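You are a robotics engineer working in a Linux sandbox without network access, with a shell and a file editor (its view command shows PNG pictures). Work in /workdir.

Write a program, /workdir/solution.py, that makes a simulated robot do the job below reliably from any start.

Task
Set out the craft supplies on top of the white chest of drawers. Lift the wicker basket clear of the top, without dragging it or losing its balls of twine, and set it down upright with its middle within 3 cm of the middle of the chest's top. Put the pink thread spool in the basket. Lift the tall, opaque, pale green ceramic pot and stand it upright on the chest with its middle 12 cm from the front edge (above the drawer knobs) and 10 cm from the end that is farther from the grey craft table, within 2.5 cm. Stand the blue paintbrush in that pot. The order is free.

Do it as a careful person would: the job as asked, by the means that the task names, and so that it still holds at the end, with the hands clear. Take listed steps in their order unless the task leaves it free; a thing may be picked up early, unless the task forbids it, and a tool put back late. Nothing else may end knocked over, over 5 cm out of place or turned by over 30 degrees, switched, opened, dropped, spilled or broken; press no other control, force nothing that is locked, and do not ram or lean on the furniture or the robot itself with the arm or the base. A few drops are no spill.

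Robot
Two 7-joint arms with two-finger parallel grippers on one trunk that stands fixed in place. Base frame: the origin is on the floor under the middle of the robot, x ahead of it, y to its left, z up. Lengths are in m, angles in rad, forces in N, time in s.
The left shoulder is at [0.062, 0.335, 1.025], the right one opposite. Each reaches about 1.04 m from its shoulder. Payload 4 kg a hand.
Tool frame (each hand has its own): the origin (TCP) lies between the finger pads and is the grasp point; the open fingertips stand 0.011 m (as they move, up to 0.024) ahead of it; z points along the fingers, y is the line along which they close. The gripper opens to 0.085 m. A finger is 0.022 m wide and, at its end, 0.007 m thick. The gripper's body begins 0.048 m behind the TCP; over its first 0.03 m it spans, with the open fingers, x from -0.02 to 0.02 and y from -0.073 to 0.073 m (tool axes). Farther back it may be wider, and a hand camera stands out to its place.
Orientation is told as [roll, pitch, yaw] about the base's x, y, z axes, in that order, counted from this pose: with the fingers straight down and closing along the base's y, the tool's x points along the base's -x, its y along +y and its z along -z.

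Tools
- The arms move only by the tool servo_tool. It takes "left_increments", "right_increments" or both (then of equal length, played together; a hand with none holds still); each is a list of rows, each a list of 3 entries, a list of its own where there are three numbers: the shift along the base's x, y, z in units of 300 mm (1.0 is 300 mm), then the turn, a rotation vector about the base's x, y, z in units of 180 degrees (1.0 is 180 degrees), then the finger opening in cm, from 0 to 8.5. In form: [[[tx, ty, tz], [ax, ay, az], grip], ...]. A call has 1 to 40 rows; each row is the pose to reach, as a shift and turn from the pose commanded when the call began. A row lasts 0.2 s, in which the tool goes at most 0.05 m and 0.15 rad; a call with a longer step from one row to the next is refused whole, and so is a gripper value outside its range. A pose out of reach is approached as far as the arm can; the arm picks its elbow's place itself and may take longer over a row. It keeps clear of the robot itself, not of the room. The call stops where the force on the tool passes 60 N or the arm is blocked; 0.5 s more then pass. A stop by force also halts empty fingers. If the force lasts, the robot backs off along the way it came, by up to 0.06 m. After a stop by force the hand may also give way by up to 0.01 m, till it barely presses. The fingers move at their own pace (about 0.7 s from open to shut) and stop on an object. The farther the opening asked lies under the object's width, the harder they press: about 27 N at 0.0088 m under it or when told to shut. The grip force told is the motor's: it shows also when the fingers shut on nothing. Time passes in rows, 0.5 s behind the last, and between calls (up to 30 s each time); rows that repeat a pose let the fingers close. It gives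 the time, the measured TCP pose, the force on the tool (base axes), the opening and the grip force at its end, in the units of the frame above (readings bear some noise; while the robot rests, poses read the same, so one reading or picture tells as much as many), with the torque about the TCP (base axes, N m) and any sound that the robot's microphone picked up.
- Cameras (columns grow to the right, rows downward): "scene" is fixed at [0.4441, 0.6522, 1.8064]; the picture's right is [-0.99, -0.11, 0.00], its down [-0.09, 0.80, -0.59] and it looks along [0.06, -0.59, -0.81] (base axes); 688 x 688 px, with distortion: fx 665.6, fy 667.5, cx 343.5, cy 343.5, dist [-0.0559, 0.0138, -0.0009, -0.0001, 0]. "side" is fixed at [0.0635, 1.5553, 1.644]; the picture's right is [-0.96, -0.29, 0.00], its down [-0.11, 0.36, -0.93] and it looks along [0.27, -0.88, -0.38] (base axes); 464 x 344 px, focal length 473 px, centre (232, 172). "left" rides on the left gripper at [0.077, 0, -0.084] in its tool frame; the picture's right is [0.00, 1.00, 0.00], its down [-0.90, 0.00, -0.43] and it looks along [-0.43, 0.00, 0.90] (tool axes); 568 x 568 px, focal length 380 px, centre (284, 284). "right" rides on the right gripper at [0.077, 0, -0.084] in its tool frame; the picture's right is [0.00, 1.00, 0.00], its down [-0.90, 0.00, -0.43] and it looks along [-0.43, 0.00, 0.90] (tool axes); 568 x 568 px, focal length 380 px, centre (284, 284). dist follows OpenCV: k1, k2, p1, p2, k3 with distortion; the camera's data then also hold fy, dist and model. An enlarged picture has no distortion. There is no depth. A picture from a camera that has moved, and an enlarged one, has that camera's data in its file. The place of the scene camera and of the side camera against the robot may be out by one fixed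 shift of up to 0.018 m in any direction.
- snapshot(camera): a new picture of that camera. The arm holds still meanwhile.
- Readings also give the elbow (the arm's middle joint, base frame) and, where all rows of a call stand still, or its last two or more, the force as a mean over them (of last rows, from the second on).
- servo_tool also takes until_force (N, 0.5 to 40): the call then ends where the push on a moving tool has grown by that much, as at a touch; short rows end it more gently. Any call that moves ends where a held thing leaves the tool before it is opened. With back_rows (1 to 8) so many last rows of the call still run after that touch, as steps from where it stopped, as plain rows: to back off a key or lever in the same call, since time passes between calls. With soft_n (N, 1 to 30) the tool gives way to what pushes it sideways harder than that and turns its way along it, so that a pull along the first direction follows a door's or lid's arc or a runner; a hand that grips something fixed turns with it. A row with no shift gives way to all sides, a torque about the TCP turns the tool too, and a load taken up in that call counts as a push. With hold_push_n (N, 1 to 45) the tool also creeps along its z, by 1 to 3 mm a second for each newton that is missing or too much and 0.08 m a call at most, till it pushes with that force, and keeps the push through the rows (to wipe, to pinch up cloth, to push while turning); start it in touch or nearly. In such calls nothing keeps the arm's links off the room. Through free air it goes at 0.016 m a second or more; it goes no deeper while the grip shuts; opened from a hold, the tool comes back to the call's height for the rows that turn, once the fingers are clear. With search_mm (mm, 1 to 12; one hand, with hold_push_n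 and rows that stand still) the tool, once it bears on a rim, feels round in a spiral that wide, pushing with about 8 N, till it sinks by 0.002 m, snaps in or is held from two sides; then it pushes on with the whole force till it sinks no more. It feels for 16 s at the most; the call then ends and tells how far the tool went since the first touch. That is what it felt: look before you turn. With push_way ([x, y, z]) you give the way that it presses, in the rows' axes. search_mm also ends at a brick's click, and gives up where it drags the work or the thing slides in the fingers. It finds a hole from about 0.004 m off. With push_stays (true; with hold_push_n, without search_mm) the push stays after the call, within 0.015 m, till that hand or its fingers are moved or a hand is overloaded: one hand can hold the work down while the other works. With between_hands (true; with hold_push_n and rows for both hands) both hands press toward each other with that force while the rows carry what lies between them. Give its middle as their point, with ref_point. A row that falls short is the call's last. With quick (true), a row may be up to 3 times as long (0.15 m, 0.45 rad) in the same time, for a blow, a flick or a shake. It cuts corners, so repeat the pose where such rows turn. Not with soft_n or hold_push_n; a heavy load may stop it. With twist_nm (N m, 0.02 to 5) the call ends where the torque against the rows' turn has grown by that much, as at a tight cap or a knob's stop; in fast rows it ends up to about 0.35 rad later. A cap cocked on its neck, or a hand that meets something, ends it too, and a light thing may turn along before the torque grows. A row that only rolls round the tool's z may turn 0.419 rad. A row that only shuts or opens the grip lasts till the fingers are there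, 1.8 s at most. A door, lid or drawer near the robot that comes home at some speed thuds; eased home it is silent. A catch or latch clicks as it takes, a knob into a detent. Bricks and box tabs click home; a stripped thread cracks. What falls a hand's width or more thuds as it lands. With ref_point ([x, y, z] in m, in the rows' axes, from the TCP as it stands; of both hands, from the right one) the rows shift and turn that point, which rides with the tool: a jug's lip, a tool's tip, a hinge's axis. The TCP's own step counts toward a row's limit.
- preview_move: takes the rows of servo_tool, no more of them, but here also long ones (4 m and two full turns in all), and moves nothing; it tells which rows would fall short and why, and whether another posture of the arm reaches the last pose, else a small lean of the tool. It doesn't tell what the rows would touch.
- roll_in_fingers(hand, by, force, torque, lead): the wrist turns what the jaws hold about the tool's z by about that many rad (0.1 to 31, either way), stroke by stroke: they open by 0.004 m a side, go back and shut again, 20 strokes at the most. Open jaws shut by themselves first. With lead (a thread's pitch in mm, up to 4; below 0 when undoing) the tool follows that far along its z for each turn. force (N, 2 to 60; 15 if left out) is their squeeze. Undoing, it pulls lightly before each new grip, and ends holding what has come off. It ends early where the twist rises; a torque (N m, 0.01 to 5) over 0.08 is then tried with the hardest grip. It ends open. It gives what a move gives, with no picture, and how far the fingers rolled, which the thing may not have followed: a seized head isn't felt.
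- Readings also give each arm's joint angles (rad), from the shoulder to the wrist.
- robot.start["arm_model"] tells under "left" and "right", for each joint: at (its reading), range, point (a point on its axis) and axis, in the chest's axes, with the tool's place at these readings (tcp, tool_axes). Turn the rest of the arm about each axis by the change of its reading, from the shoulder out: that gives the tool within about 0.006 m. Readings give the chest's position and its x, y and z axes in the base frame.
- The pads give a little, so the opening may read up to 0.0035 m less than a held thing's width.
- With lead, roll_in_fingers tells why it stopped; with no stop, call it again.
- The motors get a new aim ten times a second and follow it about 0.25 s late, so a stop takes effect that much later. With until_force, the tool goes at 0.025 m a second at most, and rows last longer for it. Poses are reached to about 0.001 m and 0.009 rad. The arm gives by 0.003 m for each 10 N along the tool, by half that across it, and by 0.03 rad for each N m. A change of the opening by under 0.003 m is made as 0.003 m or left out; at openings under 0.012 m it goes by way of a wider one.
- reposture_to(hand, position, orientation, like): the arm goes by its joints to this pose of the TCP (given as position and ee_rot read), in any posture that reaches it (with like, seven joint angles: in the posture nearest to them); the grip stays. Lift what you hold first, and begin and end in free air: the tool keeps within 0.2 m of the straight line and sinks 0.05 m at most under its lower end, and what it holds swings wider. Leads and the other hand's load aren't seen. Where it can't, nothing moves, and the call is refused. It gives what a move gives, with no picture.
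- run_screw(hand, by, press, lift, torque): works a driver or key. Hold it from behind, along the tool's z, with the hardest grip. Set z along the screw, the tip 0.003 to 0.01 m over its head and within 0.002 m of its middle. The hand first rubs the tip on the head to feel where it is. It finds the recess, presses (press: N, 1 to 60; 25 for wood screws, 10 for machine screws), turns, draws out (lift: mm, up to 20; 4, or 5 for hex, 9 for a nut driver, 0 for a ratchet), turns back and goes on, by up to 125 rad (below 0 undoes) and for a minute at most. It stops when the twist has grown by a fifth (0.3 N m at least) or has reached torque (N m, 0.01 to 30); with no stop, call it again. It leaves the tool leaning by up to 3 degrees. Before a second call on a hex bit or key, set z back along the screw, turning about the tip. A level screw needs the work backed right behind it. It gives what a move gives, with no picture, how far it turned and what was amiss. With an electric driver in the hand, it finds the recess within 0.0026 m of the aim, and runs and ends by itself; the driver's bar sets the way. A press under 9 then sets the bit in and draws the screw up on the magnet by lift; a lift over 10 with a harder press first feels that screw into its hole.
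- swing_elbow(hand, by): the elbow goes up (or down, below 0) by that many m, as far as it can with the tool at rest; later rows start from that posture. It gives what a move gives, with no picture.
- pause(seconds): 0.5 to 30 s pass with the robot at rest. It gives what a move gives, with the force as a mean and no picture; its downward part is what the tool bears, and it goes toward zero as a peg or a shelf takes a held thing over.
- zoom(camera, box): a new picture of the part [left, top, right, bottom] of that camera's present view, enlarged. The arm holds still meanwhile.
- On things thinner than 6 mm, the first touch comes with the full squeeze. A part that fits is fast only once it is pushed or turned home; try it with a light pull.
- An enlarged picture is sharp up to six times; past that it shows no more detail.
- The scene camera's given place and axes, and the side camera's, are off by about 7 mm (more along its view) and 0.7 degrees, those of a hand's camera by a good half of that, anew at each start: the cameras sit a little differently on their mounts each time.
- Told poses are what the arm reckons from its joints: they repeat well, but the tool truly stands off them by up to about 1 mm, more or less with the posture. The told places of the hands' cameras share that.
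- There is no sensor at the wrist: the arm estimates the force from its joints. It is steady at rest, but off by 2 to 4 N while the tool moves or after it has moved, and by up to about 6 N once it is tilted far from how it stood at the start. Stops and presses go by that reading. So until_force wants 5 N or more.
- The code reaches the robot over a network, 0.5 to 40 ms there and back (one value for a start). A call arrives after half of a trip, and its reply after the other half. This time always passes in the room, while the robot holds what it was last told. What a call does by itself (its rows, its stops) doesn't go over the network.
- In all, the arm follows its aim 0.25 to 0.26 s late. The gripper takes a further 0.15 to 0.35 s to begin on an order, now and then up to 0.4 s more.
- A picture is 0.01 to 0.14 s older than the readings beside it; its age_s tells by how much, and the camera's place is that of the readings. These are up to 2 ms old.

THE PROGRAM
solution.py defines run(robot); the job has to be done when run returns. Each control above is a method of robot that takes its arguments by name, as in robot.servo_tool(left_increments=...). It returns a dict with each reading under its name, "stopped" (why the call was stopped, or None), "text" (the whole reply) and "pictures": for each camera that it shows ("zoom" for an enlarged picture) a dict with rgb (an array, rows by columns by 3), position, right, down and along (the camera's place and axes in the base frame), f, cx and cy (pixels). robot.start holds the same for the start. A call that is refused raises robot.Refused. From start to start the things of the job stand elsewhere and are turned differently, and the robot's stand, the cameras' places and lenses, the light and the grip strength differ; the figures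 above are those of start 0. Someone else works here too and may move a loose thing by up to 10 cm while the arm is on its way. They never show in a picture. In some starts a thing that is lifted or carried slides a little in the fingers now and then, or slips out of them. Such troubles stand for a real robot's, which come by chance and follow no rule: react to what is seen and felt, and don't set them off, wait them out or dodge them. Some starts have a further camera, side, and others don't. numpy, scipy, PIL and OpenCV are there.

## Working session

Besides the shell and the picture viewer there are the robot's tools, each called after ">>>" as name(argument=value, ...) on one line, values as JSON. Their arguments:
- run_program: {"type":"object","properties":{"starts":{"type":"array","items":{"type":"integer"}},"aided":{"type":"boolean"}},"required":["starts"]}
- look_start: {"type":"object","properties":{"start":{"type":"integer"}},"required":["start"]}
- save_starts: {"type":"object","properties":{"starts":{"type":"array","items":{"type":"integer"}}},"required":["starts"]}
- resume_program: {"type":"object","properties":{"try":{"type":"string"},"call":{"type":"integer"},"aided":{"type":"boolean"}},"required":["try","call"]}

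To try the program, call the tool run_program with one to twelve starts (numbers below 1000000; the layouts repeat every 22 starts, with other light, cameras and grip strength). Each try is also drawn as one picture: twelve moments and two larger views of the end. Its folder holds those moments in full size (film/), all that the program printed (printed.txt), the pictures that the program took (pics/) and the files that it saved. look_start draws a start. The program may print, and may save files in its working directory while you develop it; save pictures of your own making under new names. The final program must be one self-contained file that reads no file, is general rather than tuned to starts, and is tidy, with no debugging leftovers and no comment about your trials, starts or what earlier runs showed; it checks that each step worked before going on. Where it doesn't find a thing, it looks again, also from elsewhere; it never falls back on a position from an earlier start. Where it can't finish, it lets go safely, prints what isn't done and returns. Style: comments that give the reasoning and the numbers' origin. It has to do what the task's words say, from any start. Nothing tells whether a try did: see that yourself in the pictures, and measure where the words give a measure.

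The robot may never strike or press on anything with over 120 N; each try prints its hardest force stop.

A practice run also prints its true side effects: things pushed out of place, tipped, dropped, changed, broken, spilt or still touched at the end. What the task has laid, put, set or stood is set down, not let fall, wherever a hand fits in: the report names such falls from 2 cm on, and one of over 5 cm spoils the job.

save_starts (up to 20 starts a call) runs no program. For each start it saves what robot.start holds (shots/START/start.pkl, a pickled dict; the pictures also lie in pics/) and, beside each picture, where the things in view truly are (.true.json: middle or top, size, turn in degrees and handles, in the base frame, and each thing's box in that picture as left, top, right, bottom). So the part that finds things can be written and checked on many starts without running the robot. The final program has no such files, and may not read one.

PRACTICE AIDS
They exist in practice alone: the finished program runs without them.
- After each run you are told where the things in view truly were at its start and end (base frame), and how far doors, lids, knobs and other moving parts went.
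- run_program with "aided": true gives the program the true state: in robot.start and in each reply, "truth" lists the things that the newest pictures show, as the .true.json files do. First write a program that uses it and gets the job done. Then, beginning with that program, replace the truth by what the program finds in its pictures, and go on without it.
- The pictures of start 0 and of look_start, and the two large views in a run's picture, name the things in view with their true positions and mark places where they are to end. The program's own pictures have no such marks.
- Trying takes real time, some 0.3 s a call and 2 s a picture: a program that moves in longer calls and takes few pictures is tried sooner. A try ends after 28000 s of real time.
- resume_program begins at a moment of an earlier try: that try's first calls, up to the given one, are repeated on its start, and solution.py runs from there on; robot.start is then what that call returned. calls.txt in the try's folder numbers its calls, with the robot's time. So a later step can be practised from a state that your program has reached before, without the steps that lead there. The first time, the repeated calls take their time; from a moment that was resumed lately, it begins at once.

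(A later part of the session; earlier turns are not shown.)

View /workdir/runs/017_start33/film.png

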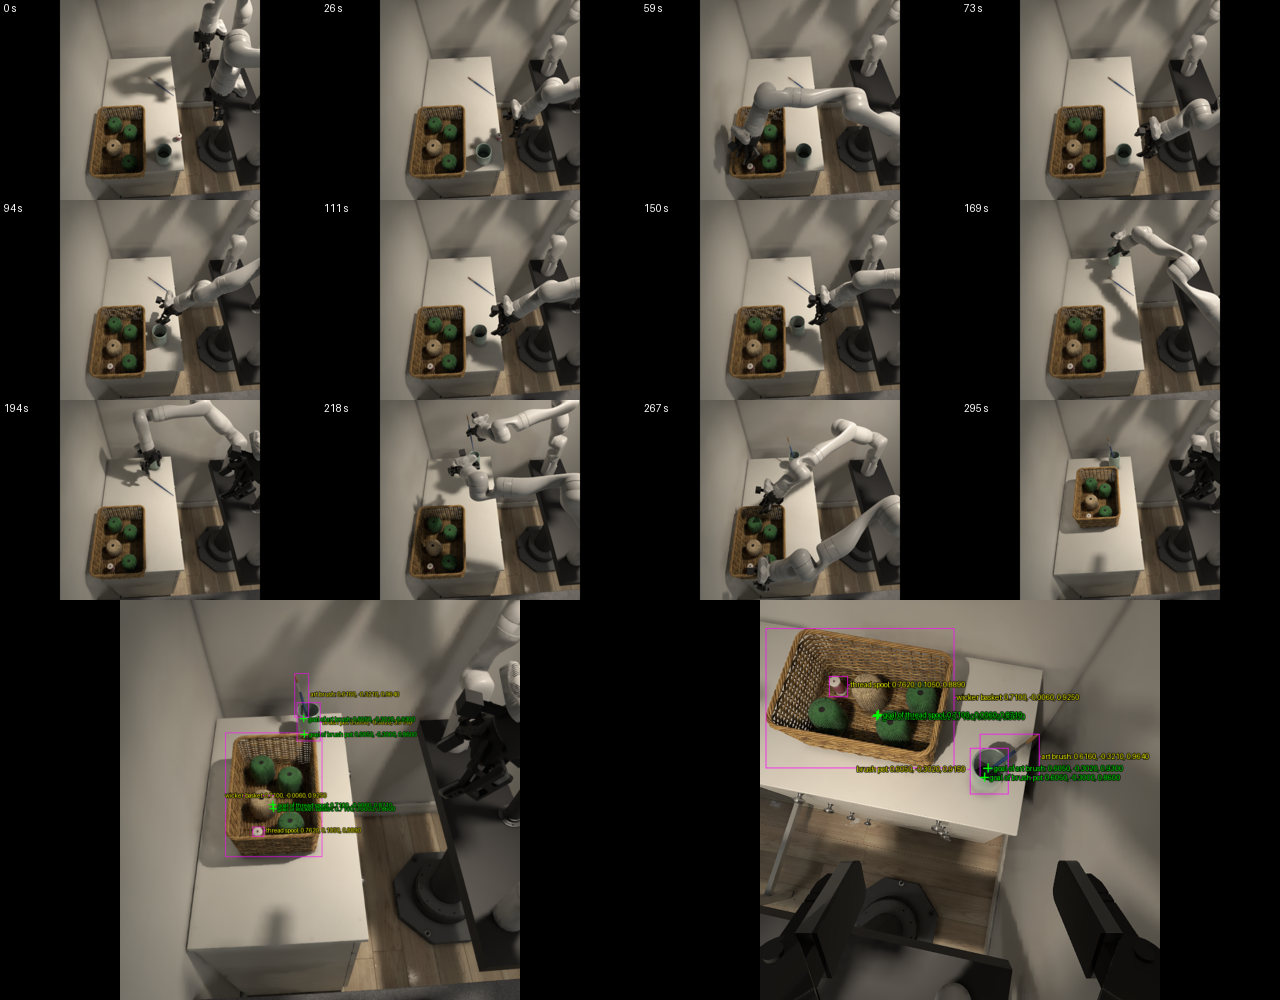

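>>> run_program(starts=[56,57,58,59,60,61,62,63,64,65,66,67])

```text
start 56: the program ran to its end; ended at 323 s after 151 calls; force stops 0; side effects: none; picture: runs/018_start56/film.png
truly, at the start (base frame, m): wicker basket middle [0.79, 0.272, 0.925], turned -90.0 degrees; chest of drawers top top [0.71, 0.0, 0.86], turned -90.0 degrees; thread spool middle [0.519, 0.238, 0.881], turned 98.0 degrees; brush pot middle [0.614, 0.346, 0.915], turned 89.0 degrees; art brush middle [0.573, -0.191, 0.865], turned 162.0 degrees
truly, at the end (base frame, m): wicker basket middle [0.71, -0.001, 0.925], turned -90.0 degrees; chest of drawers top top [0.71, 0.0, 0.86], turned -90.0 degrees; thread spool middle [0.758, 0.118, 0.889], turned 161.0 degrees; brush pot middle [0.604, -0.301, 0.915], turned 26.0 degrees; art brush middle [0.618, -0.32, 0.963], turned -58.0 degrees
truly, parts that move: top chest drawer slides from 0 (shut) to 343 (open) mm: 0 at the start, 0 to 0 on the way, 0 at the end; second chest drawer slides from 0 (shut) to 343 (open) mm: 0 at the start, 0 to 0 on the way, 0 at the end; wide daylight lamp switch turns from -14 (shut) to 14 (open) degrees: 14 at the start, 14 to 14 on the way, 14 at the end
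Setback: the left hand has no hold on the pot.
Setback: the left hand has no hold on the pot.

start 57: the program ran to its end; ended at 283 s after 136 calls; force stops 0; side effects: none; picture: runs/018_start57/film.png
truly, at the start (base frame, m): wicker basket middle [0.79, 0.164, 0.925], turned -90.0 degrees; chest of drawers top top [0.71, 0.0, 0.86], turned -90.0 degrees; thread spool middle [0.553, 0.028, 0.881], turned -143.0 degrees; brush pot middle [0.562, 0.358, 0.915], turned 162.0 degrees; art brush middle [0.613, -0.2, 0.865], turned -21.0 degrees
truly, at the end (base frame, m): wicker basket middle [0.711, 0.0, 0.925], turned -90.0 degrees; chest of drawers top top [0.71, 0.0, 0.86], turned -90.0 degrees; thread spool middle [0.776, 0.12, 0.889], turned -98.0 degrees; brush pot middle [0.606, -0.299, 0.915], turned 118.0 degrees; art brush middle [0.629, -0.3, 0.964], turned 1.0 degrees
truly, parts that move: top chest drawer slides from 0 (shut) to 343 (open) mm: 0 at the start, 0 to 0 on the way, 0 at the end; second chest drawer slides from 0 (shut) to 343 (open) mm: 0 at the start, 0 to 0 on the way, 0 at the end; wide daylight lamp switch turns from -14 (shut) to 14 (open) degrees: 14 at the start, 14 to 14 on the way, 14 at the end

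start 58: the program ran to its end; ended at 268 s after 124 calls; force stops 0; side effects: none; picture: runs/018_start58/film.png
truly, at the start (base frame, m): wicker basket middle [0.74, 0.243, 0.925], turned -90.0 degrees; chest of drawers top top [0.66, 0.0, 0.86], turned -90.0 degrees; thread spool middle [0.452, 0.095, 0.881], turned -126.0 degrees; brush pot middle [0.54, 0.323, 0.915], turned 44.0 degrees; art brush middle [0.694, -0.146, 0.865], turned 87.0 degrees
truly, at the end (base frame, m): wicker basket middle [0.659, -0.002, 0.925], turned -90.0 degrees; chest of drawers top top [0.66, 0.0, 0.86], turned -90.0 degrees; thread spool middle [0.713, 0.107, 0.889], turned -81.0 degrees; brush pot middle [0.554, -0.3, 0.915], turned -1.0 degrees; art brush middle [0.573, -0.312, 0.963], turned -32.0 degrees
truly, parts that move: top chest drawer slides from 0 (shut) to 343 (open) mm: 0 at the start, 0 to 0 on the way, 0 at the end; second chest drawer slides from 0 (shut) to 343 (open) mm: 0 at the start, 0 to 0 on the way, 0 at the end; wide daylight lamp switch turns from -14 (shut) to 14 (open) degrees: 14 at the start, 14 to 14 on the way, 14 at the end
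Setback: the spool has been moved.

start 59: the program ran to its end; ended at 263 s after 125 calls; force stops 0; side effects: none; picture: runs/018_start59/film.png
truly, at the start (base frame, m): wicker basket middle [0.84, 0.261, 0.925], turned -90.0 degrees; chest of drawers top top [0.76, 0.0, 0.86], turned -90.0 degrees; thread spool middle [0.605, 0.077, 0.881], turned 103.0 degrees; brush pot middle [0.605, 0.248, 0.915], turned 7.0 degrees; art brush middle [0.599, -0.131, 0.865], turned -69.0 degrees
truly, at the end (base frame, m): wicker basket middle [0.76, 0.0, 0.925], turned -90.0 degrees; chest of drawers top top [0.76, 0.0, 0.86], turned -90.0 degrees; thread spool middle [0.721, 0.009, 0.889], turned 55.0 degrees; brush pot middle [0.654, -0.302, 0.915], turned -43.0 degrees; art brush middle [0.665, -0.322, 0.964], turned -60.0 degrees
truly, parts that move: top chest drawer slides from 0 (shut) to 343 (open) mm: 0 at the start, 0 to 0 on the way, 0 at the end; second chest drawer slides from 0 (shut) to 343 (open) mm: 0 at the start, 0 to 0 on the way, 0 at the end; wide daylight lamp switch turns from -14 (shut) to 14 (open) degrees: 14 at the start, 14 to 14 on the way, 14 at the end
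Setback: the spool has been moved.

start 60: the program ran to its end; ended at 226 s after 111 calls; force stops 0; side effects: none; picture: runs/018_start60/film.png
truly, at the start (base frame, m): wicker basket middle [0.84, 0.163, 0.925], turned -90.0 degrees; chest of drawers top top [0.76, 0.0, 0.86], turned -90.0 degrees; thread spool middle [0.566, 0.313, 0.881], turned 72.0 degrees; brush pot middle [0.637, 0.339, 0.915], turned -5.0 degrees; art brush middle [0.623, -0.186, 0.865], turned -30.0 degrees
truly, at the end (base frame, m): wicker basket middle [0.76, -0.002, 0.925], turned -90.0 degrees; chest of drawers top top [0.76, 0.0, 0.86], turned -90.0 degrees; thread spool middle [0.799, 0.117, 0.889], turned 116.0 degrees; brush pot middle [0.655, -0.3, 0.915], turned -50.0 degrees; art brush middle [0.674, -0.313, 0.963], turned -31.0 degrees
truly, parts that move: top chest drawer slides from 0 (shut) to 343 (open) mm: 0 at the start, 0 to 0 on the way, 0 at the end; wide daylight lamp switch turns from -14 (shut) to 14 (open) degrees: 14 at the start, 14 to 14 on the way, 14 at the end; second chest drawer slides from 0 (shut) to 343 (open) mm: 0 at the start, 0 to 0 on the way, 0 at the end

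start 61: the program ran to its end; ended at 701 s after 356 calls; force stops 0; side effects: brush pot tipped; brush pot was dropped, not set down; brush pot was let fall 5 cm into its place; picture: runs/018_start61/film.png
truly, at the start (base frame, m): wicker basket middle [0.79, 0.161, 0.925], turned -90.0 degrees; chest of drawers top top [0.71, 0.0, 0.86], turned -90.0 degrees; thread spool middle [0.499, 0.006, 0.881], turned 114.0 degrees; brush pot middle [0.541, 0.351, 0.915], turned 107.0 degrees; art brush middle [0.53, -0.155, 0.865], turned 59.0 degrees
truly, at the end (base frame, m): wicker basket middle [0.79, 0.161, 0.925], turned -90.0 degrees; chest of drawers top top [0.71, 0.0, 0.86], turned -90.0 degrees; thread spool middle [0.857, 0.281, 0.889], turned 159.0 degrees; brush pot middle [0.562, 0.187, 0.896], turned -169.0 degrees; art brush middle [0.62, -0.119, 0.864], turned 148.0 degrees
truly, parts that move: top chest drawer slides from 0 (shut) to 343 (open) mm: 0 at the start, 0 to 0 on the way, 0 at the end; second chest drawer slides from 0 (shut) to 343 (open) mm: 0 at the start, 0 to 0 on the way, 0 at the end; wide daylight lamp switch turns from -14 (shut) to 14 (open) degrees: 14 at the start, 14 to 14 on the way, 14 at the end
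Setback: the left hand has no hold on the pot.
Setback: the left hand has no hold on the pot.
Setback: the left hand has no hold on the pot.
Setback: the pot is not where it was.
Setback: the left hand has no hold on the pot.
Setback: the left hand has no hold on the pot.
Setback: the right hand has no hold on the brush.
Setback: the right hand has no hold on the brush.
Setback: the right hand has no hold on the brush.
Not done: the pot, the brush, the basket.

start 62: the program ran to its end; ended at 316 s after 149 calls; force stops 0; side effects: none; picture: runs/018_start62/film.png
truly, at the start (base frame, m): wicker basket middle [0.79, 0.175, 0.925], turned -90.0 degrees; chest of drawers top top [0.71, 0.0, 0.86], turned -90.0 degrees; thread spool middle [0.544, 0.098, 0.881], turned 2.0 degrees; brush pot middle [0.599, 0.252, 0.915], turned -112.0 degrees; art brush middle [0.574, -0.211, 0.865], turned 0.0 degrees
truly, at the end (base frame, m): wicker basket middle [0.71, 0.0, 0.925], turned -90.0 degrees; chest of drawers top top [0.71, 0.0, 0.86], turned -90.0 degrees; thread spool middle [0.777, 0.119, 0.889], turned 47.0 degrees; brush pot middle [0.606, -0.3, 0.915], turned -157.0 degrees; art brush middle [0.629, -0.3, 0.963], turned 4.0 degrees
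truly, parts that move: top chest drawer slides from 0 (shut) to 343 (open) mm: 0 at the start, 0 to 0 on the way, 0 at the end; second chest drawer slides from 0 (shut) to 343 (open) mm: 0 at the start, 0 to 0 on the way, 0 at the end; wide daylight lamp switch turns from -14 (shut) to 14 (open) degrees: 14 at the start, 14 to 14 on the way, 14 at the end
Setback: the spool has been moved.

start 63: the program ran to its end; ended at 232 s after 112 calls; force stops 0; side effects: none; picture: runs/018_start63/film.png
truly, at the start (base frame, m): wicker basket middle [0.79, 0.236, 0.925], turned -90.0 degrees; chest of drawers top top [0.71, 0.0, 0.86], turned -90.0 degrees; thread spool middle [0.499, -0.023, 0.881], turned 156.0 degrees; brush pot middle [0.594, 0.307, 0.915], turned 43.0 degrees; art brush middle [0.565, -0.146, 0.865], turned -6.0 degrees; ball of twine middle [0.75, 0.176, 0.903], turned -10.0 degrees
truly, at the end (base frame, m): wicker basket middle [0.709, 0.001, 0.925], turned -90.0 degrees; chest of drawers top top [0.71, 0.0, 0.86], turned -90.0 degrees; thread spool middle [0.758, 0.12, 0.889], turned -160.0 degrees; brush pot middle [0.607, -0.3, 0.915], turned -1.0 degrees; art brush middle [0.627, -0.31, 0.963], turned -29.0 degrees
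truly, parts that move: top chest drawer slides from 0 (shut) to 343 (open) mm: 0 at the start, 0 to 0 on the way, 0 at the end; second chest drawer slides from 0 (shut) to 343 (open) mm: 0 at the start, 0 to 0 on the way, 0 at the end; wide daylight lamp switch turns from -14 (shut) to 14 (open) degrees: 14 at the start, 14 to 14 on the way, 14 at the end

start 64: the program ran to its end; ended at 658 s after 279 calls; force stops 0; side effects: brush pot tipped; brush pot was dropped, not set down; brush pot was let fall 17 cm into its place; picture: runs/018_start64/film.png
truly, at the start (base frame, m): wicker basket middle [0.84, 0.157, 0.925], turned -90.0 degrees; chest of drawers top top [0.76, 0.0, 0.86], turned -90.0 degrees; thread spool middle [0.601, 0.066, 0.881], turned -164.0 degrees; brush pot middle [0.636, 0.243, 0.915], turned 81.0 degrees; art brush middle [0.573, -0.183, 0.865], turned -96.0 degrees
truly, at the end (base frame, m): wicker basket middle [0.84, 0.157, 0.925], turned -90.0 degrees; chest of drawers top top [0.76, 0.0, 0.86], turned -90.0 degrees; thread spool middle [0.875, 0.266, 0.889], turned -150.0 degrees; brush pot middle [0.725, -0.116, 0.897], turned 3.0 degrees; art brush middle [0.573, -0.183, 0.865], turned -96.0 degrees
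truly, parts that move: top chest drawer slides from 0 (shut) to 343 (open) mm: 0 at the start, 0 to 0 on the way, 0 at the end; second chest drawer slides from 0 (shut) to 343 (open) mm: 0 at the start, 0 to 0 on the way, 0 at the end
Setback: the left hand has no hold on the pot.
Setback: the left hand has no hold on the pot.
Setback: the pot has been moved.
Setback: the pot is not where it was.
Setback: the pot has been moved.
Setback: the pot has been moved.
Setback: the pot has been moved.
Setback: the pot has been moved.
Setback: the pot has been moved.
Setback: the pot has been moved.
Setback: the pot has been moved.
Setback: the pot has been moved.
Setback: the pot has been moved.
Setback: the pot has been moved.
Setback: the pot has been moved.
Setback: the pot has been moved.
Setback: the pot has been moved.
Setback: the pot has been moved.
Not done: the pot, the brush, the basket.

start 65: the program ran to its end; ended at 235 s after 113 calls; force stops 0; side effects: none; picture: runs/018_start65/film.png
truly, at the start (base frame, m): wicker basket middle [0.74, 0.169, 0.925], turned -90.0 degrees; chest of drawers top top [0.66, 0.0, 0.86], turned -90.0 degrees; thread spool middle [0.553, 0.345, 0.881], turned 95.0 degrees; brush pot middle [0.498, 0.269, 0.915], turned 1.0 degrees; art brush middle [0.621, -0.169, 0.865], turned -173.0 degrees
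truly, at the end (base frame, m): wicker basket middle [0.661, -0.003, 0.925], turned -90.0 degrees; chest of drawers top top [0.66, 0.0, 0.86], turned -90.0 degrees; thread spool middle [0.716, 0.104, 0.889], turned -144.0 degrees; brush pot middle [0.556, -0.301, 0.915], turned -45.0 degrees; art brush middle [0.567, -0.321, 0.964], turned -62.0 degrees
truly, parts that move: wide daylight lamp switch turns from -14 (shut) to 14 (open) degrees: 14 at the start, 14 to 14 on the way, 14 at the end; top chest drawer slides from 0 (shut) to 343 (open) mm: 0 at the start, 0 to 0 on the way, 0 at the end; second chest drawer slides from 0 (shut) to 343 (open) mm: 0 at the start, 0 to 0 on the way, 0 at the end

start 66: the program ran to its end; ended at 262 s after 125 calls; force stops 0; side effects: none; picture: runs/018_start66/film.png
truly, at the start (base frame, m): wicker basket middle [0.74, 0.16, 0.925], turned -90.0 degrees; chest of drawers top top [0.66, 0.0, 0.86], turned -90.0 degrees; thread spool middle [0.451, 0.062, 0.881], turned -105.0 degrees; brush pot middle [0.505, 0.273, 0.915], turned 48.0 degrees; art brush middle [0.562, -0.113, 0.865], turned -176.0 degrees
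truly, at the end (base frame, m): wicker basket middle [0.66, -0.001, 0.925], turned -90.0 degrees; chest of drawers top top [0.66, 0.0, 0.86], turned -90.0 degrees; thread spool middle [0.713, 0.108, 0.889], turned -55.0 degrees; brush pot middle [0.555, -0.3, 0.915], turned 3.0 degrees; art brush middle [0.569, -0.318, 0.964], turned -61.0 degrees
truly, parts that move: top chest drawer slides from 0 (shut) to 343 (open) mm: 0 at the start, 0 to 0 on the way, 0 at the end; second chest drawer slides from 0 (shut) to 343 (open) mm: 0 at the start, 0 to 0 on the way, 0 at the end; wide daylight lamp switch turns from -14 (shut) to 14 (open) degrees: 14 at the start, 14 to 14 on the way, 14 at the end
Setback: the spool has been moved.

start 67: the program ran to its end; ended at 328 s after 153 calls; force stops 0; side effects: none; picture: runs/018_start67/film.png
truly, at the start (base frame, m): wicker basket middle [0.84, 0.265, 0.925], turned -90.0 degrees; chest of drawers top top [0.76, 0.0, 0.86], turned -90.0 degrees; thread spool middle [0.571, 0.131, 0.881], turned -180.0 degrees; brush pot middle [0.613, 0.299, 0.915], turned 92.0 degrees; art brush middle [0.599, -0.295, 0.865], turned -89.0 degrees
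truly, at the end (base frame, m): wicker basket middle [0.76, 0.001, 0.925], turned -90.0 degrees; chest of drawers top top [0.76, 0.0, 0.86], turned -90.0 degrees; thread spool middle [0.724, 0.015, 0.889], turned 146.0 degrees; brush pot middle [0.651, -0.298, 0.915], turned 49.0 degrees; art brush middle [0.663, -0.318, 0.963], turned -59.0 degrees
truly, parts that move: top chest drawer slides from 0 (shut) to 343 (open) mm: 0 at the start, 0 to 0 on the way, 0 at the end; second chest drawer slides from 0 (shut) to 343 (open) mm: 0 at the start, 0 to 0 on the way, 0 at the end; wide daylight lamp switch turns from -14 (shut) to 14 (open) degrees: 14 at the start, 14 to 14 on the way, 14 at the end
Setback: the spool has been moved.
```

```bash
cd /workdir; for s in 61 64 56; do echo "== $s"; grep -v "see#" runs/018_start$s/log.txt | cut -c1-220 | head -40; done
```

```text
== 61
chest Thing(centre=array([0.712 , 0.0007, 0.86  ]), axis=array([ 1.    , -0.0019,  0.    ])) [array([ 0.0018, -0.0008,  0.0004, -0.0017, -0.0153,  0.0053]), array([ 0.0031, -0.0011,  0.0049,  0.0114,  0.0085, -0.0024]), 
[18.0] grasp spool left [  0. -34.   0.] 0.055 basket_berths
[41.1] approach left spool 0.0004782895816175715
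[43.6] grip spool [(0.0271, array([0.4938, 0.0055, 0.8988]))]
[44.8] berth spool [0.1413 0.2763 0.0468] [ 24.2723 -24.3448  44.9146] [ 32.3631 -32.4597  44.9146] 24 0.007102743181334763
[50.6] berth spool [0.1413 0.2763 0.0468] [ 24.2723 -24.3448  44.9146] [ 32.3631 -32.4597  44.9146] 3 0.007102743181334763
[60.5] set down early by 0.00021429952945939065 [([0.8, -0.5, 0.8], 0.0271)]
[72.5] grasp pot left [-10.3528 -38.637  -15.    ] 0.085 goal_berths
[91.3] approach left pot 0.0014361205143162456
[93.4] grip pot [(0.0736, array([0.5411, 0.35  , 0.9586]))]
[94.9] berth pot [-0.1054 -0.2996  0.0986] [-28.36 -28.36 -45.  ] [-28.36 -28.36 -45.  ] 24 0.02
[96.9] SETBACK the left hand has no hold on the pot stopped in row 6 (left hand): the held thing left the tool; the commanded pose is now the measured one [ 0.571  0.19   0.461  2.087 -0.852  0.309  0.983] [ 0.061 -0.229
[145.1] grasp pot left [  0. -40.   0.] 0.085 goal_berths
[158.3] approach left pot 0.0009524854619612185
[161.0] grip pot [(0.0, array([0.5494, 0.1957, 0.9589]))]
[161.0] SETBACK the left hand has no hold on the pot None [ 0.038  0.309 -0.482  2.136  1.442  0.431 -1.738] [ 0.066 -0.225  0.005  1.154 -0.084  1.569  0.11 ]
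[204.8] grasp pot left [  0. -40.   0.] 0.085 goal_berths
[218.1] approach left pot 0.0005689952610939412
[220.6] grip pot [(0.0, array([0.5507, 0.1966, 0.9581]))]
[220.6] SETBACK the left hand has no hold on the pot None [ 0.021  0.314 -0.501  2.135  1.452  0.435 -1.744] [ 0.063 -0.229  0.003  1.159 -0.087  1.567  0.117]
[263.3] grasp pot left [-10.3528 -38.637  -15.    ] 0.085 goal_berths
[267.1] SETBACK the pot is not where it was None [ 0.152  0.003  0.567  2.149 -0.82   0.576  1.286] [ 0.063 -0.229  0.005  1.157 -0.087  1.569  0.112]
[316.4] grasp pot left [  0. -40.   0.] 0.085 goal_berths
[330.6] approach left pot 0.00044448182220566693
[333.3] grip pot [(0.0, array([0.5488, 0.1953, 0.9582]))]
[333.3] SETBACK the left hand has no hold on the pot None [-0.009  0.321 -0.55   2.133  1.445  0.463 -1.737] [ 0.054 -0.225 -0.003  1.152 -0.087  1.571  0.115]
[345.2] grasp pot left [  0. -40.   0.] 0.085 goal_berths
[363.8] approach left pot 0.0005382076957854617
[366.3] grip pot [(0.0, array([0.5478, 0.195 , 0.9585]))]
[366.3] SETBACK the left hand has no hold on the pot None [ 0.045  0.309 -0.483  2.14   1.447  0.438 -1.744] [ 0.054 -0.225 -0.003  1.152 -0.087  1.571  0.115]
[377.8] grasp brush right [-12.6806   8.0126  57.7121] 0.024 spare_berths
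[401.0] approach left brush 0.004620518764379394
[404.9] grip brush [(0.0092, array([ 0.5428, -0.1314,  0.8867]))]
[406.3] berth brush [-0.1134 -0.1057  0.0267] [ -9.0334 -11.9849 150.1307] [ -9.0334 -11.9849 150.1307] 20 0.02
[410.6] SETBACK the right hand has no hold on the brush stopped in row 15 (right hand): the held thing left the tool; the commanded pose is now the measured one [ 0.052 -0.225 -0.007  1.15  -0.084  1.574  0.112] [ 0.218 
[433.3] grasp brush right [-12.5499  -8.2158 123.2108] 0.024 spare_berths
[450.8] approach left brush 0.004604814215542154
[454.1] grip brush [(0.0092, array([ 0.5834, -0.1086,  0.8869]))]
[455.4] berth brush [-0.1129 -0.1061  0.0269] [ -8.6792 -12.0568 150.0833] [ -8.6792 -12.0568 150.0833] 8 0.02
[458.4] berth brush [-0.1129 -0.1061  0.0269] [ -8.6792 -12.0568 150.0833] [ -8.6792 -12.0568 150.0833] 3 0.02
== 64
chest Thing(centre=array([ 0.7617, -0.0009,  0.86  ]), axis=array([ 1.    , -0.0007,  0.    ])) [array([ 0.0002,  0.0069,  0.0082, -0.0028, -0.0046, -0.0069]), array([0.0043, 0.0046, 0.0034, 0.0022, 0.0043, 0.0047]), arr
[18.3] grasp spool left [  0. -34.   0.] 0.055 basket_berths
[39.5] approach left spool 0.0009071055535725745
[42.2] grip spool [(0.0276, array([0.5963, 0.0659, 0.8984]))]
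[43.3] berth spool [0.1089 0.265  0.0464] [  8.7512 -32.9486  14.8744] [  8.7512 -32.9486  14.8744] 15 0.002280107390031245
[47.1] berth spool [0.1089 0.265  0.0464] [  8.7512 -32.9486  14.8744] [  8.7512 -32.9486  14.8744] 3 0.002280107390031245
[57.1] set down early by 0.00012509137995552616 [([0.0, -1.0, 1.2], 0.0276)]
[68.4] grasp pot left [  0. -40.   0.] 0.085 goal_berths
[87.3] approach left pot 0.0008816939134018084
[89.7] grip pot [(0.0727, array([0.6367, 0.2428, 0.9589]))]
[91.6] SETBACK the left hand has no hold on the pot stopped in row 5 (left hand): the held thing left the tool; the commanded pose is now the measured one [ 0.145  0.332 -0.108  1.88   0.67   0.307 -0.819] [ 0.07  -0.229
[146.0] grasp pot left [  0. -40.   0.] 0.085 goal_berths
[163.3] approach left pot 0.0004188122018430896
[165.8] grip pot [(0.0, array([ 0.7268, -0.0935,  0.958 ]))]
[165.8] SETBACK the left hand has no hold on the pot None [ 0.616  0.925 -0.295  0.949  0.904  0.918 -1.178] [ 0.063 -0.227  0.003  1.157 -0.086  1.569  0.112]
[179.7] grasp pot left [  0. -40.   0.] 0.085 goal_berths
[201.8] approach left pot 0.000879609875911148
[201.8] SETBACK the pot has been moved None [ 0.646  0.904 -0.349  1.007  0.979  0.951 -1.281] [ 0.063 -0.227  0.002  1.157 -0.086  1.569  0.112]
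[213.2] grasp pot left [  0. -40.   0.] 0.085 goal_berths
[229.3] SETBACK the pot is not where it was None [ 0.653  0.803 -0.391  1.08   0.976  1.011 -1.295] [ 0.063 -0.227  0.003  1.157 -0.086  1.569  0.112]
[240.4] grasp pot left [  0. -40.   0.] 0.085 goal_berths
[265.2] approach left pot 0.0001377312567470914
[265.2] SETBACK the pot has been moved None [ 0.646  0.904 -0.351  1.012  0.99   0.949 -1.281] [ 0.063 -0.227  0.003  1.157 -0.086  1.569  0.112]
[276.3] grasp pot left [  0. -40.   0.] 0.085 goal_berths
[298.7] approach left pot 0.000751383197584075
[298.7] SETBACK the pot has been moved None [ 0.649  0.908 -0.347  1.007  0.988  0.955 -1.283] [ 0.063 -0.227  0.003  1.157 -0.086  1.569  0.112]
[310.6] grasp brush right [ 14.9108  -1.6335 -96.2521] 0.024 spare_berths
[323.2] SETBACK the pot has been moved None [ 0.091 -0.23   0.01   1.161 -0.065  1.564  0.094] [ 0.061  0.515  0.063  1.414 -0.311  1.204 -1.578]
[337.5] grasp brush right [ 14.9111  -1.6309 -96.2421] 0.024 spare_berths
[348.6] SETBACK the pot has been moved None [ 0.091 -0.23   0.01   1.161 -0.065  1.564  0.094] [ 0.056  0.513  0.052  1.415 -0.302  1.203 -1.588]
[364.6] grasp brush right [ 14.9107  -1.6341 -96.2541] 0.024 spare_berths
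[382.2] SETBACK the pot has been moved None [ 0.091 -0.23   0.01   1.159 -0.065  1.564  0.094] [ 0.075  0.555  0.037  1.496 -0.318  1.073 -1.566]
[396.7] grasp brush right [ 14.9117  -1.625  -96.2192] 0.024 spare_berths
[410.1] SETBACK the pot has been moved None [ 0.091 -0.23   0.01   1.159 -0.065  1.564  0.094] [ 0.059  0.513  0.056  1.417 -0.307  1.199 -1.573]
[424.7] grasp brush right [ 14.9116  -1.6263 -96.2241] 0.024 spare_berths
[442.8] SETBACK the pot has been moved None [ 0.091 -0.23   0.01   1.159 -0.065  1.564  0.094] [ 0.079  0.552  0.044  1.503 -0.323  1.066 -1.564]
[458.8] grasp brush right [ 14.9113  -1.6285 -96.2325] 0.024 spare_berths
[469.7] SETBACK the pot has been moved None [ 0.091 -0.23   0.01   1.159 -0.065  1.564  0.094] [ 0.065  0.51   0.065  1.424 -0.312  1.192 -1.573]
[484.5] NOWAY the pot is in the basket's way
[484.5] grasp pot left [  0. -40.   0.] 0.085 spare_berths
== 56
chest Thing(centre=array([ 0.71  , -0.0009,  0.86  ]), axis=array([1.    , 0.0007, 0.    ])) [array([ 0.0023, -0.0024, -0.0041, -0.    , -0.0008,  0.0033]), array([ 0.0059,  0.001 , -0.0021,  0.0034, -0.005 , -0.0003]), 
[25.9] grasp spool left [ -6.2117 -23.1822 -15.    ] 0.055 basket_berths
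[47.8] approach left spool 0.0009483362375294364
[49.8] grip spool [(0.0273, array([0.516 , 0.2387, 0.8999]))]
[50.9] berth spool [0.1268 0.3886 0.0479] [ 16.9457 -17.0862  44.7634] [ 25.015  -25.2224  44.7634] 26 0.008652217163682587
[57.1] berth spool [0.1268 0.3886 0.0479] [ 16.9457 -17.0862  44.7634] [ 25.015  -25.2224  44.7634] 3 0.008652217163682587
[68.7] set down early by 0.001401161329421764 [([-0.9, -1.2, 0.9], 0.0273)]
[78.9] grasp pot left [  0. -40.   0.] 0.085 goal_berths
[98.2] approach left pot 0.0006602443795202616
[100.1] grip pot [(0.0741, array([0.6154, 0.3464, 0.9583]))]
[102.0] SETBACK the left hand has no hold on the pot stopped in row 5 (left hand): the held thing left the tool; the commanded pose is now the measured one [ 0.     0.264  0.056  1.983 -0.213  0.199  0.244] [ 0.066 -0.22
[113.8] grasp pot left [  0. -40.   0.] 0.085 goal_berths
[134.9] approach left pot 0.0005176339371147209
[136.7] grip pot [(0.0736, array([0.6147, 0.3562, 0.9584]))]
[138.8] SETBACK the left hand has no hold on the pot stopped in row 5 (left hand): the held thing left the tool; the commanded pose is now the measured one [-0.035  0.265  0.052  1.981 -0.325  0.208  0.37 ] [ 0.066 -0.22
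[150.6] grasp pot left [  0. -40.   0.] 0.085 goal_berths
[170.8] approach left pot 0.00027745742894767024
[172.7] grip pot [(0.0733, array([0.618 , 0.3375, 0.958 ]))]
[174.2] berth pot [-0.1052 -0.2998  0.098 ] [-28.401 -28.401 -45.   ] [-28.401 -28.401 -45.   ] 24 0.02
[179.6] berth pot [-0.1052 -0.2998  0.098 ] [-28.401 -28.401 -45.   ] [-28.401 -28.401 -45.   ] 3 0.02
[185.9] set down early by 0.0002007616521490247 [([-0.6, -0.7, -2.0], 0.0733)]
[195.6] grasp brush right [ -4.4813 -14.3149 162.6171] 0.024 pot_berths
[219.0] approach left brush 0.004866898422166276
[222.3] grip brush [(0.0091, array([ 0.5488, -0.1834,  0.8872]))]
[223.6] berth brush [-0.114  -0.3094  0.147 ] [-54.1189 -29.0184 -69.0712] [-54.1189 -29.0184 -69.0712] 54 0.016317782797223564
   held [-0.0203 -0.      0.0285] [ 0.9651 -0.     -0.2619] -> [-0.0156  0.0015  0.0289] [ 0.9497 -0.006  -0.313 ] foot shift [6.4049 2.1369 6.1536]
[240.4] berth brush [-0.101  -0.3047  0.1446] [-50.107  -26.687  -61.7787] [-50.107  -26.687  -61.7787] 6 0.014966226477149121
[252.9] set down early by -0.005483493446332351 [([-0.3, -0.1, -1.6], 0.0091)]
[269.0] basket [ -6.5059 -40.0682   2.4731] 0.045
[295.3] approach left basket 0.0011149199806981796
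[300.2] grip basket [(0.0081, array([0.7919, 0.4476, 0.977 ])), (0.0081, array([0.7902, 0.0975, 0.9775]))]
[309.2] set down early by 0.003840454538933051 [([-0.4, 0.4, -1.5], 0.0081), ([-1.6, -2.2, -3.7], 0.0081)]
```

View /workdir/runs/018_start61/film.png

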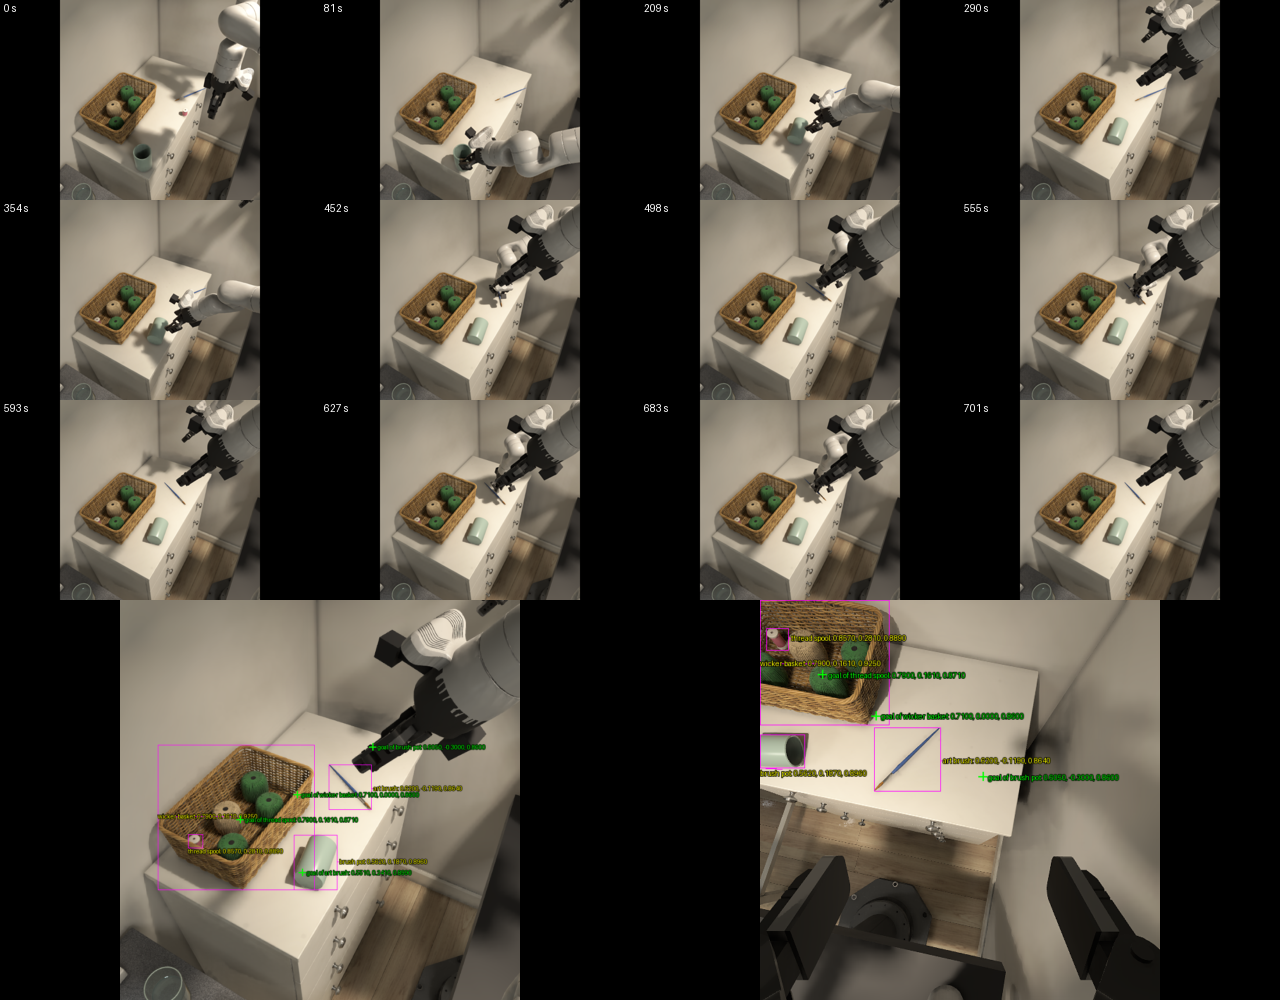

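View /workdir/runs/018_start64/film.png

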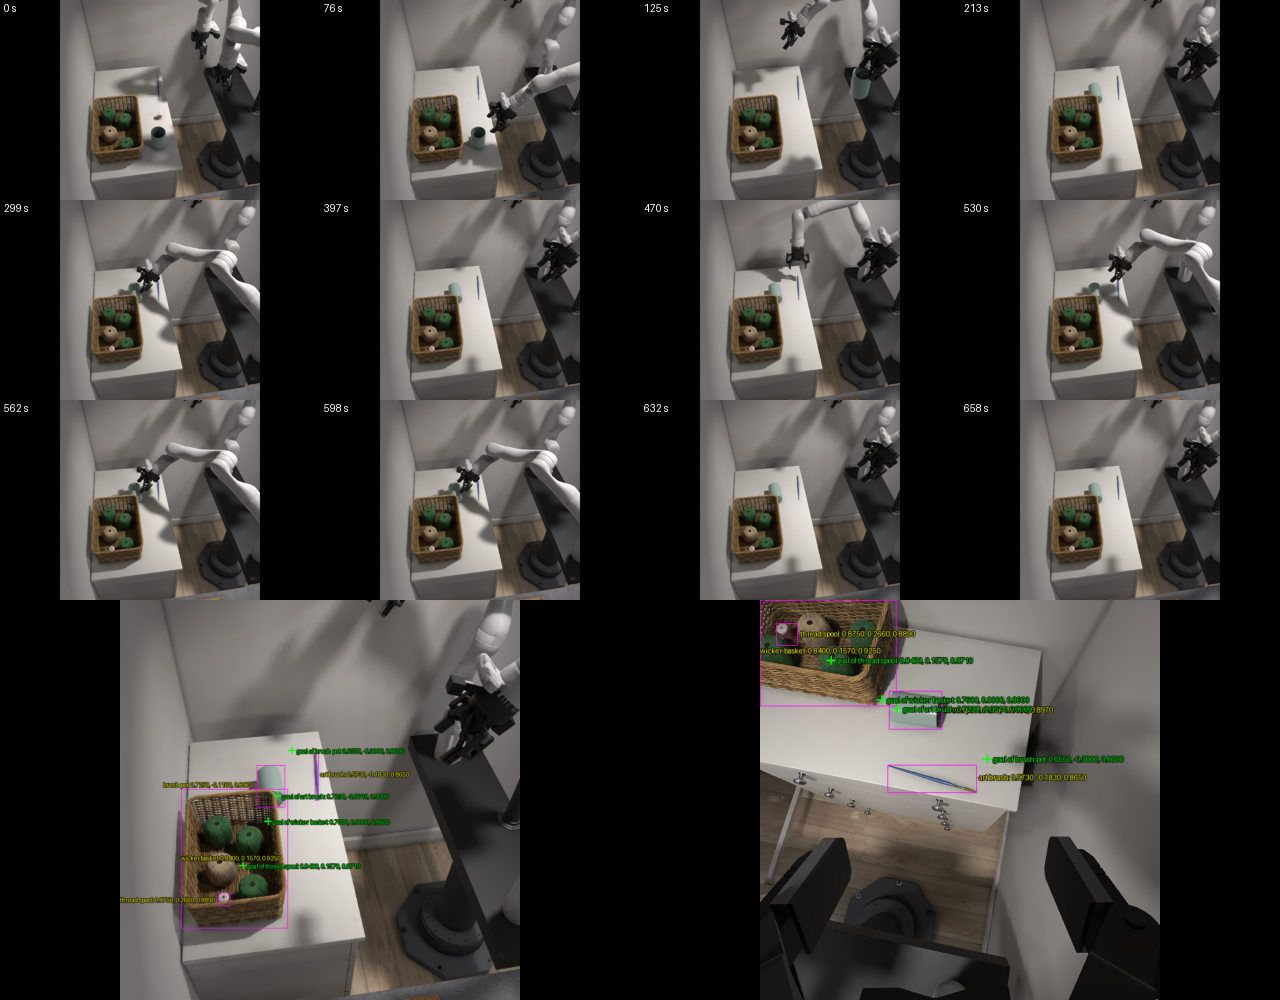

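```bash
cd /workdir; grep -n -A8 "def pot_grasps" src_v4/35_planner.py; grep -n '"pot": Hold' src_v4/*.py; cat runs/018_start64/calls.txt | sed -n 30,75p | cut -c1-200
```

```text
44:def pot_grasps(pot):
45-    """Groups of (awkwardness, pose), the usual group first; likewise for the spool and the brush.
46-
47-    2 cm under the rim, so that the pot hangs from the pads. The tilt keeps the palm off the
48-    rim, and the arm within reach of the chest's far end.
49-    """
50-    place = pot.centre + (POT_HEIGHT / 2 - 0.02) * pot.axis
51-    for tilt in np.radians([40, 30, 50]):
52-        if standing(pot):
src_v4/35_planner.py:12:         "pot": Hold("pot", OPEN, (0.064, 0.079), OPEN, 0.035),
30 68.5 s snapshot
31 68.5 s snapshot
32 68.6 s snapshot
33 76.3 s servo_tool
34 76.3 s snapshot
35 76.4 s snapshot
36 82.0 s servo_tool
37 82.0 s snapshot
38 82.1 s snapshot
39 87.3 s servo_tool
40 87.3 s snapshot
41 87.4 s snapshot
42 89.7 s servo_tool
43 91.6 s servo_tool
44 94.2 s servo_tool
45 101.2 s servo_tool
46 102.5 s servo_tool
47 106.4 s servo_tool
48 107.7 s servo_tool
49 109.3 s servo_tool
50 112.3 s reposture_to
51 112.4 s snapshot
52 112.4 s snapshot
53 112.5 s snapshot
54 118.9 s servo_tool
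55 118.9 s snapshot
56 118.9 s snapshot
57 121.5 s reposture_to
58 125.0 s servo_tool
59 125.0 s snapshot
60 125.0 s snapshot
61 128.4 s reposture_to
62 132.9 s servo_tool
63 132.9 s snapshot
64 132.9 s snapshot
65 137.7 s reposture_to
66 141.9 s servo_tool
67 141.9 s snapshot
68 141.9 s snapshot
69 146.0 s reposture_to
70 151.0 s servo_tool
71 151.0 s snapshot
72 151.1 s snapshot
73 156.8 s servo_tool
74 156.8 s snapshot
75 156.8 s snapshot
```

```bash
cd /workdir; cat > dev/slips.py <<'E'
import glob,re
n=0
for f in sorted(glob.glob('runs/0*/log.txt')):
    last=None; out=[]; n+=1
    for l in open(f):
        m=re.match(r'\[([\d.]+)\] (.*)',l)
        if not m: continue
        t,r=float(m[1]),m[2]
        if r.startswith('grip '):
            w=re.search(r'\(([\d.]+),',r); last=(t,r.split()[1],float(w[1]) if w else -1)
        elif r.startswith('SETBACK') and 'no hold' in r and last and t>last[0]:
            out.append(f"{last[1]} lost +{t-last[0]:.1f}s")
        elif r.startswith('set down early by') and last:
            e=float(r.split()[4])
            if e>0.005: out.append(f"{last[1]} early {e*1e3:.0f}mm")
    if out: print(f.split('/')[1], '; '.join(out))
print(n)
E
python3 dev/slips.py
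```

```text
010_start1 brush lost +1.3s; basket early 16mm
010_start11 spool lost +14.2s; pot early 5mm
010_start12 basket early 13mm
010_start2 basket early 14mm
010_start3 spool lost +4.1s
010_start4 pot early 10mm
011_start14 basket early 16mm
011_start15 pot early 7mm; basket early 13mm
011_start17 spool lost +14.6s; basket early 19mm
011_start20 spool lost +3.8s
011_start3 spool lost +13.7s; basket early 6mm
014_start26 basket early 25mm
014_start33 pot early 35mm
014_start35 brush lost +17.5s
014_start36 basket early 8mm
015_start40 spool early 20mm; brush lost +7.1s; basket early 16mm
015_start43 pot lost +15.0s; basket early 18mm
016_start45 pot early 30mm; pot early 35mm; basket early 13mm
016_start48 pot early 6mm; basket early 10mm
016_start50 spool early 27mm; spool lost +16.9s; basket early 13mm
016_start52 basket early 8mm
016_start53 pot early 6mm; basket early 7mm
016_start54 basket early 20mm
017_start33 pot lost +4.0s; pot lost +3.4s; basket early 15mm
017_start43 brush lost +2.9s
017_start45 basket early 13mm
017_start49 spool lost +14.5s; basket early 8mm
017_start54 spool lost +5.8s; pot early 8mm
018_start56 pot lost +1.9s; pot lost +2.1s
018_start59 basket early 17mm
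018_start61 pot lost +3.5s; brush lost +5.7s; brush lost +10.5s; brush lost +1.3s
018_start64 pot lost +1.9s
018_start66 basket early 18mm
018_start67 pot early 27mm; basket early 13mm
89
```

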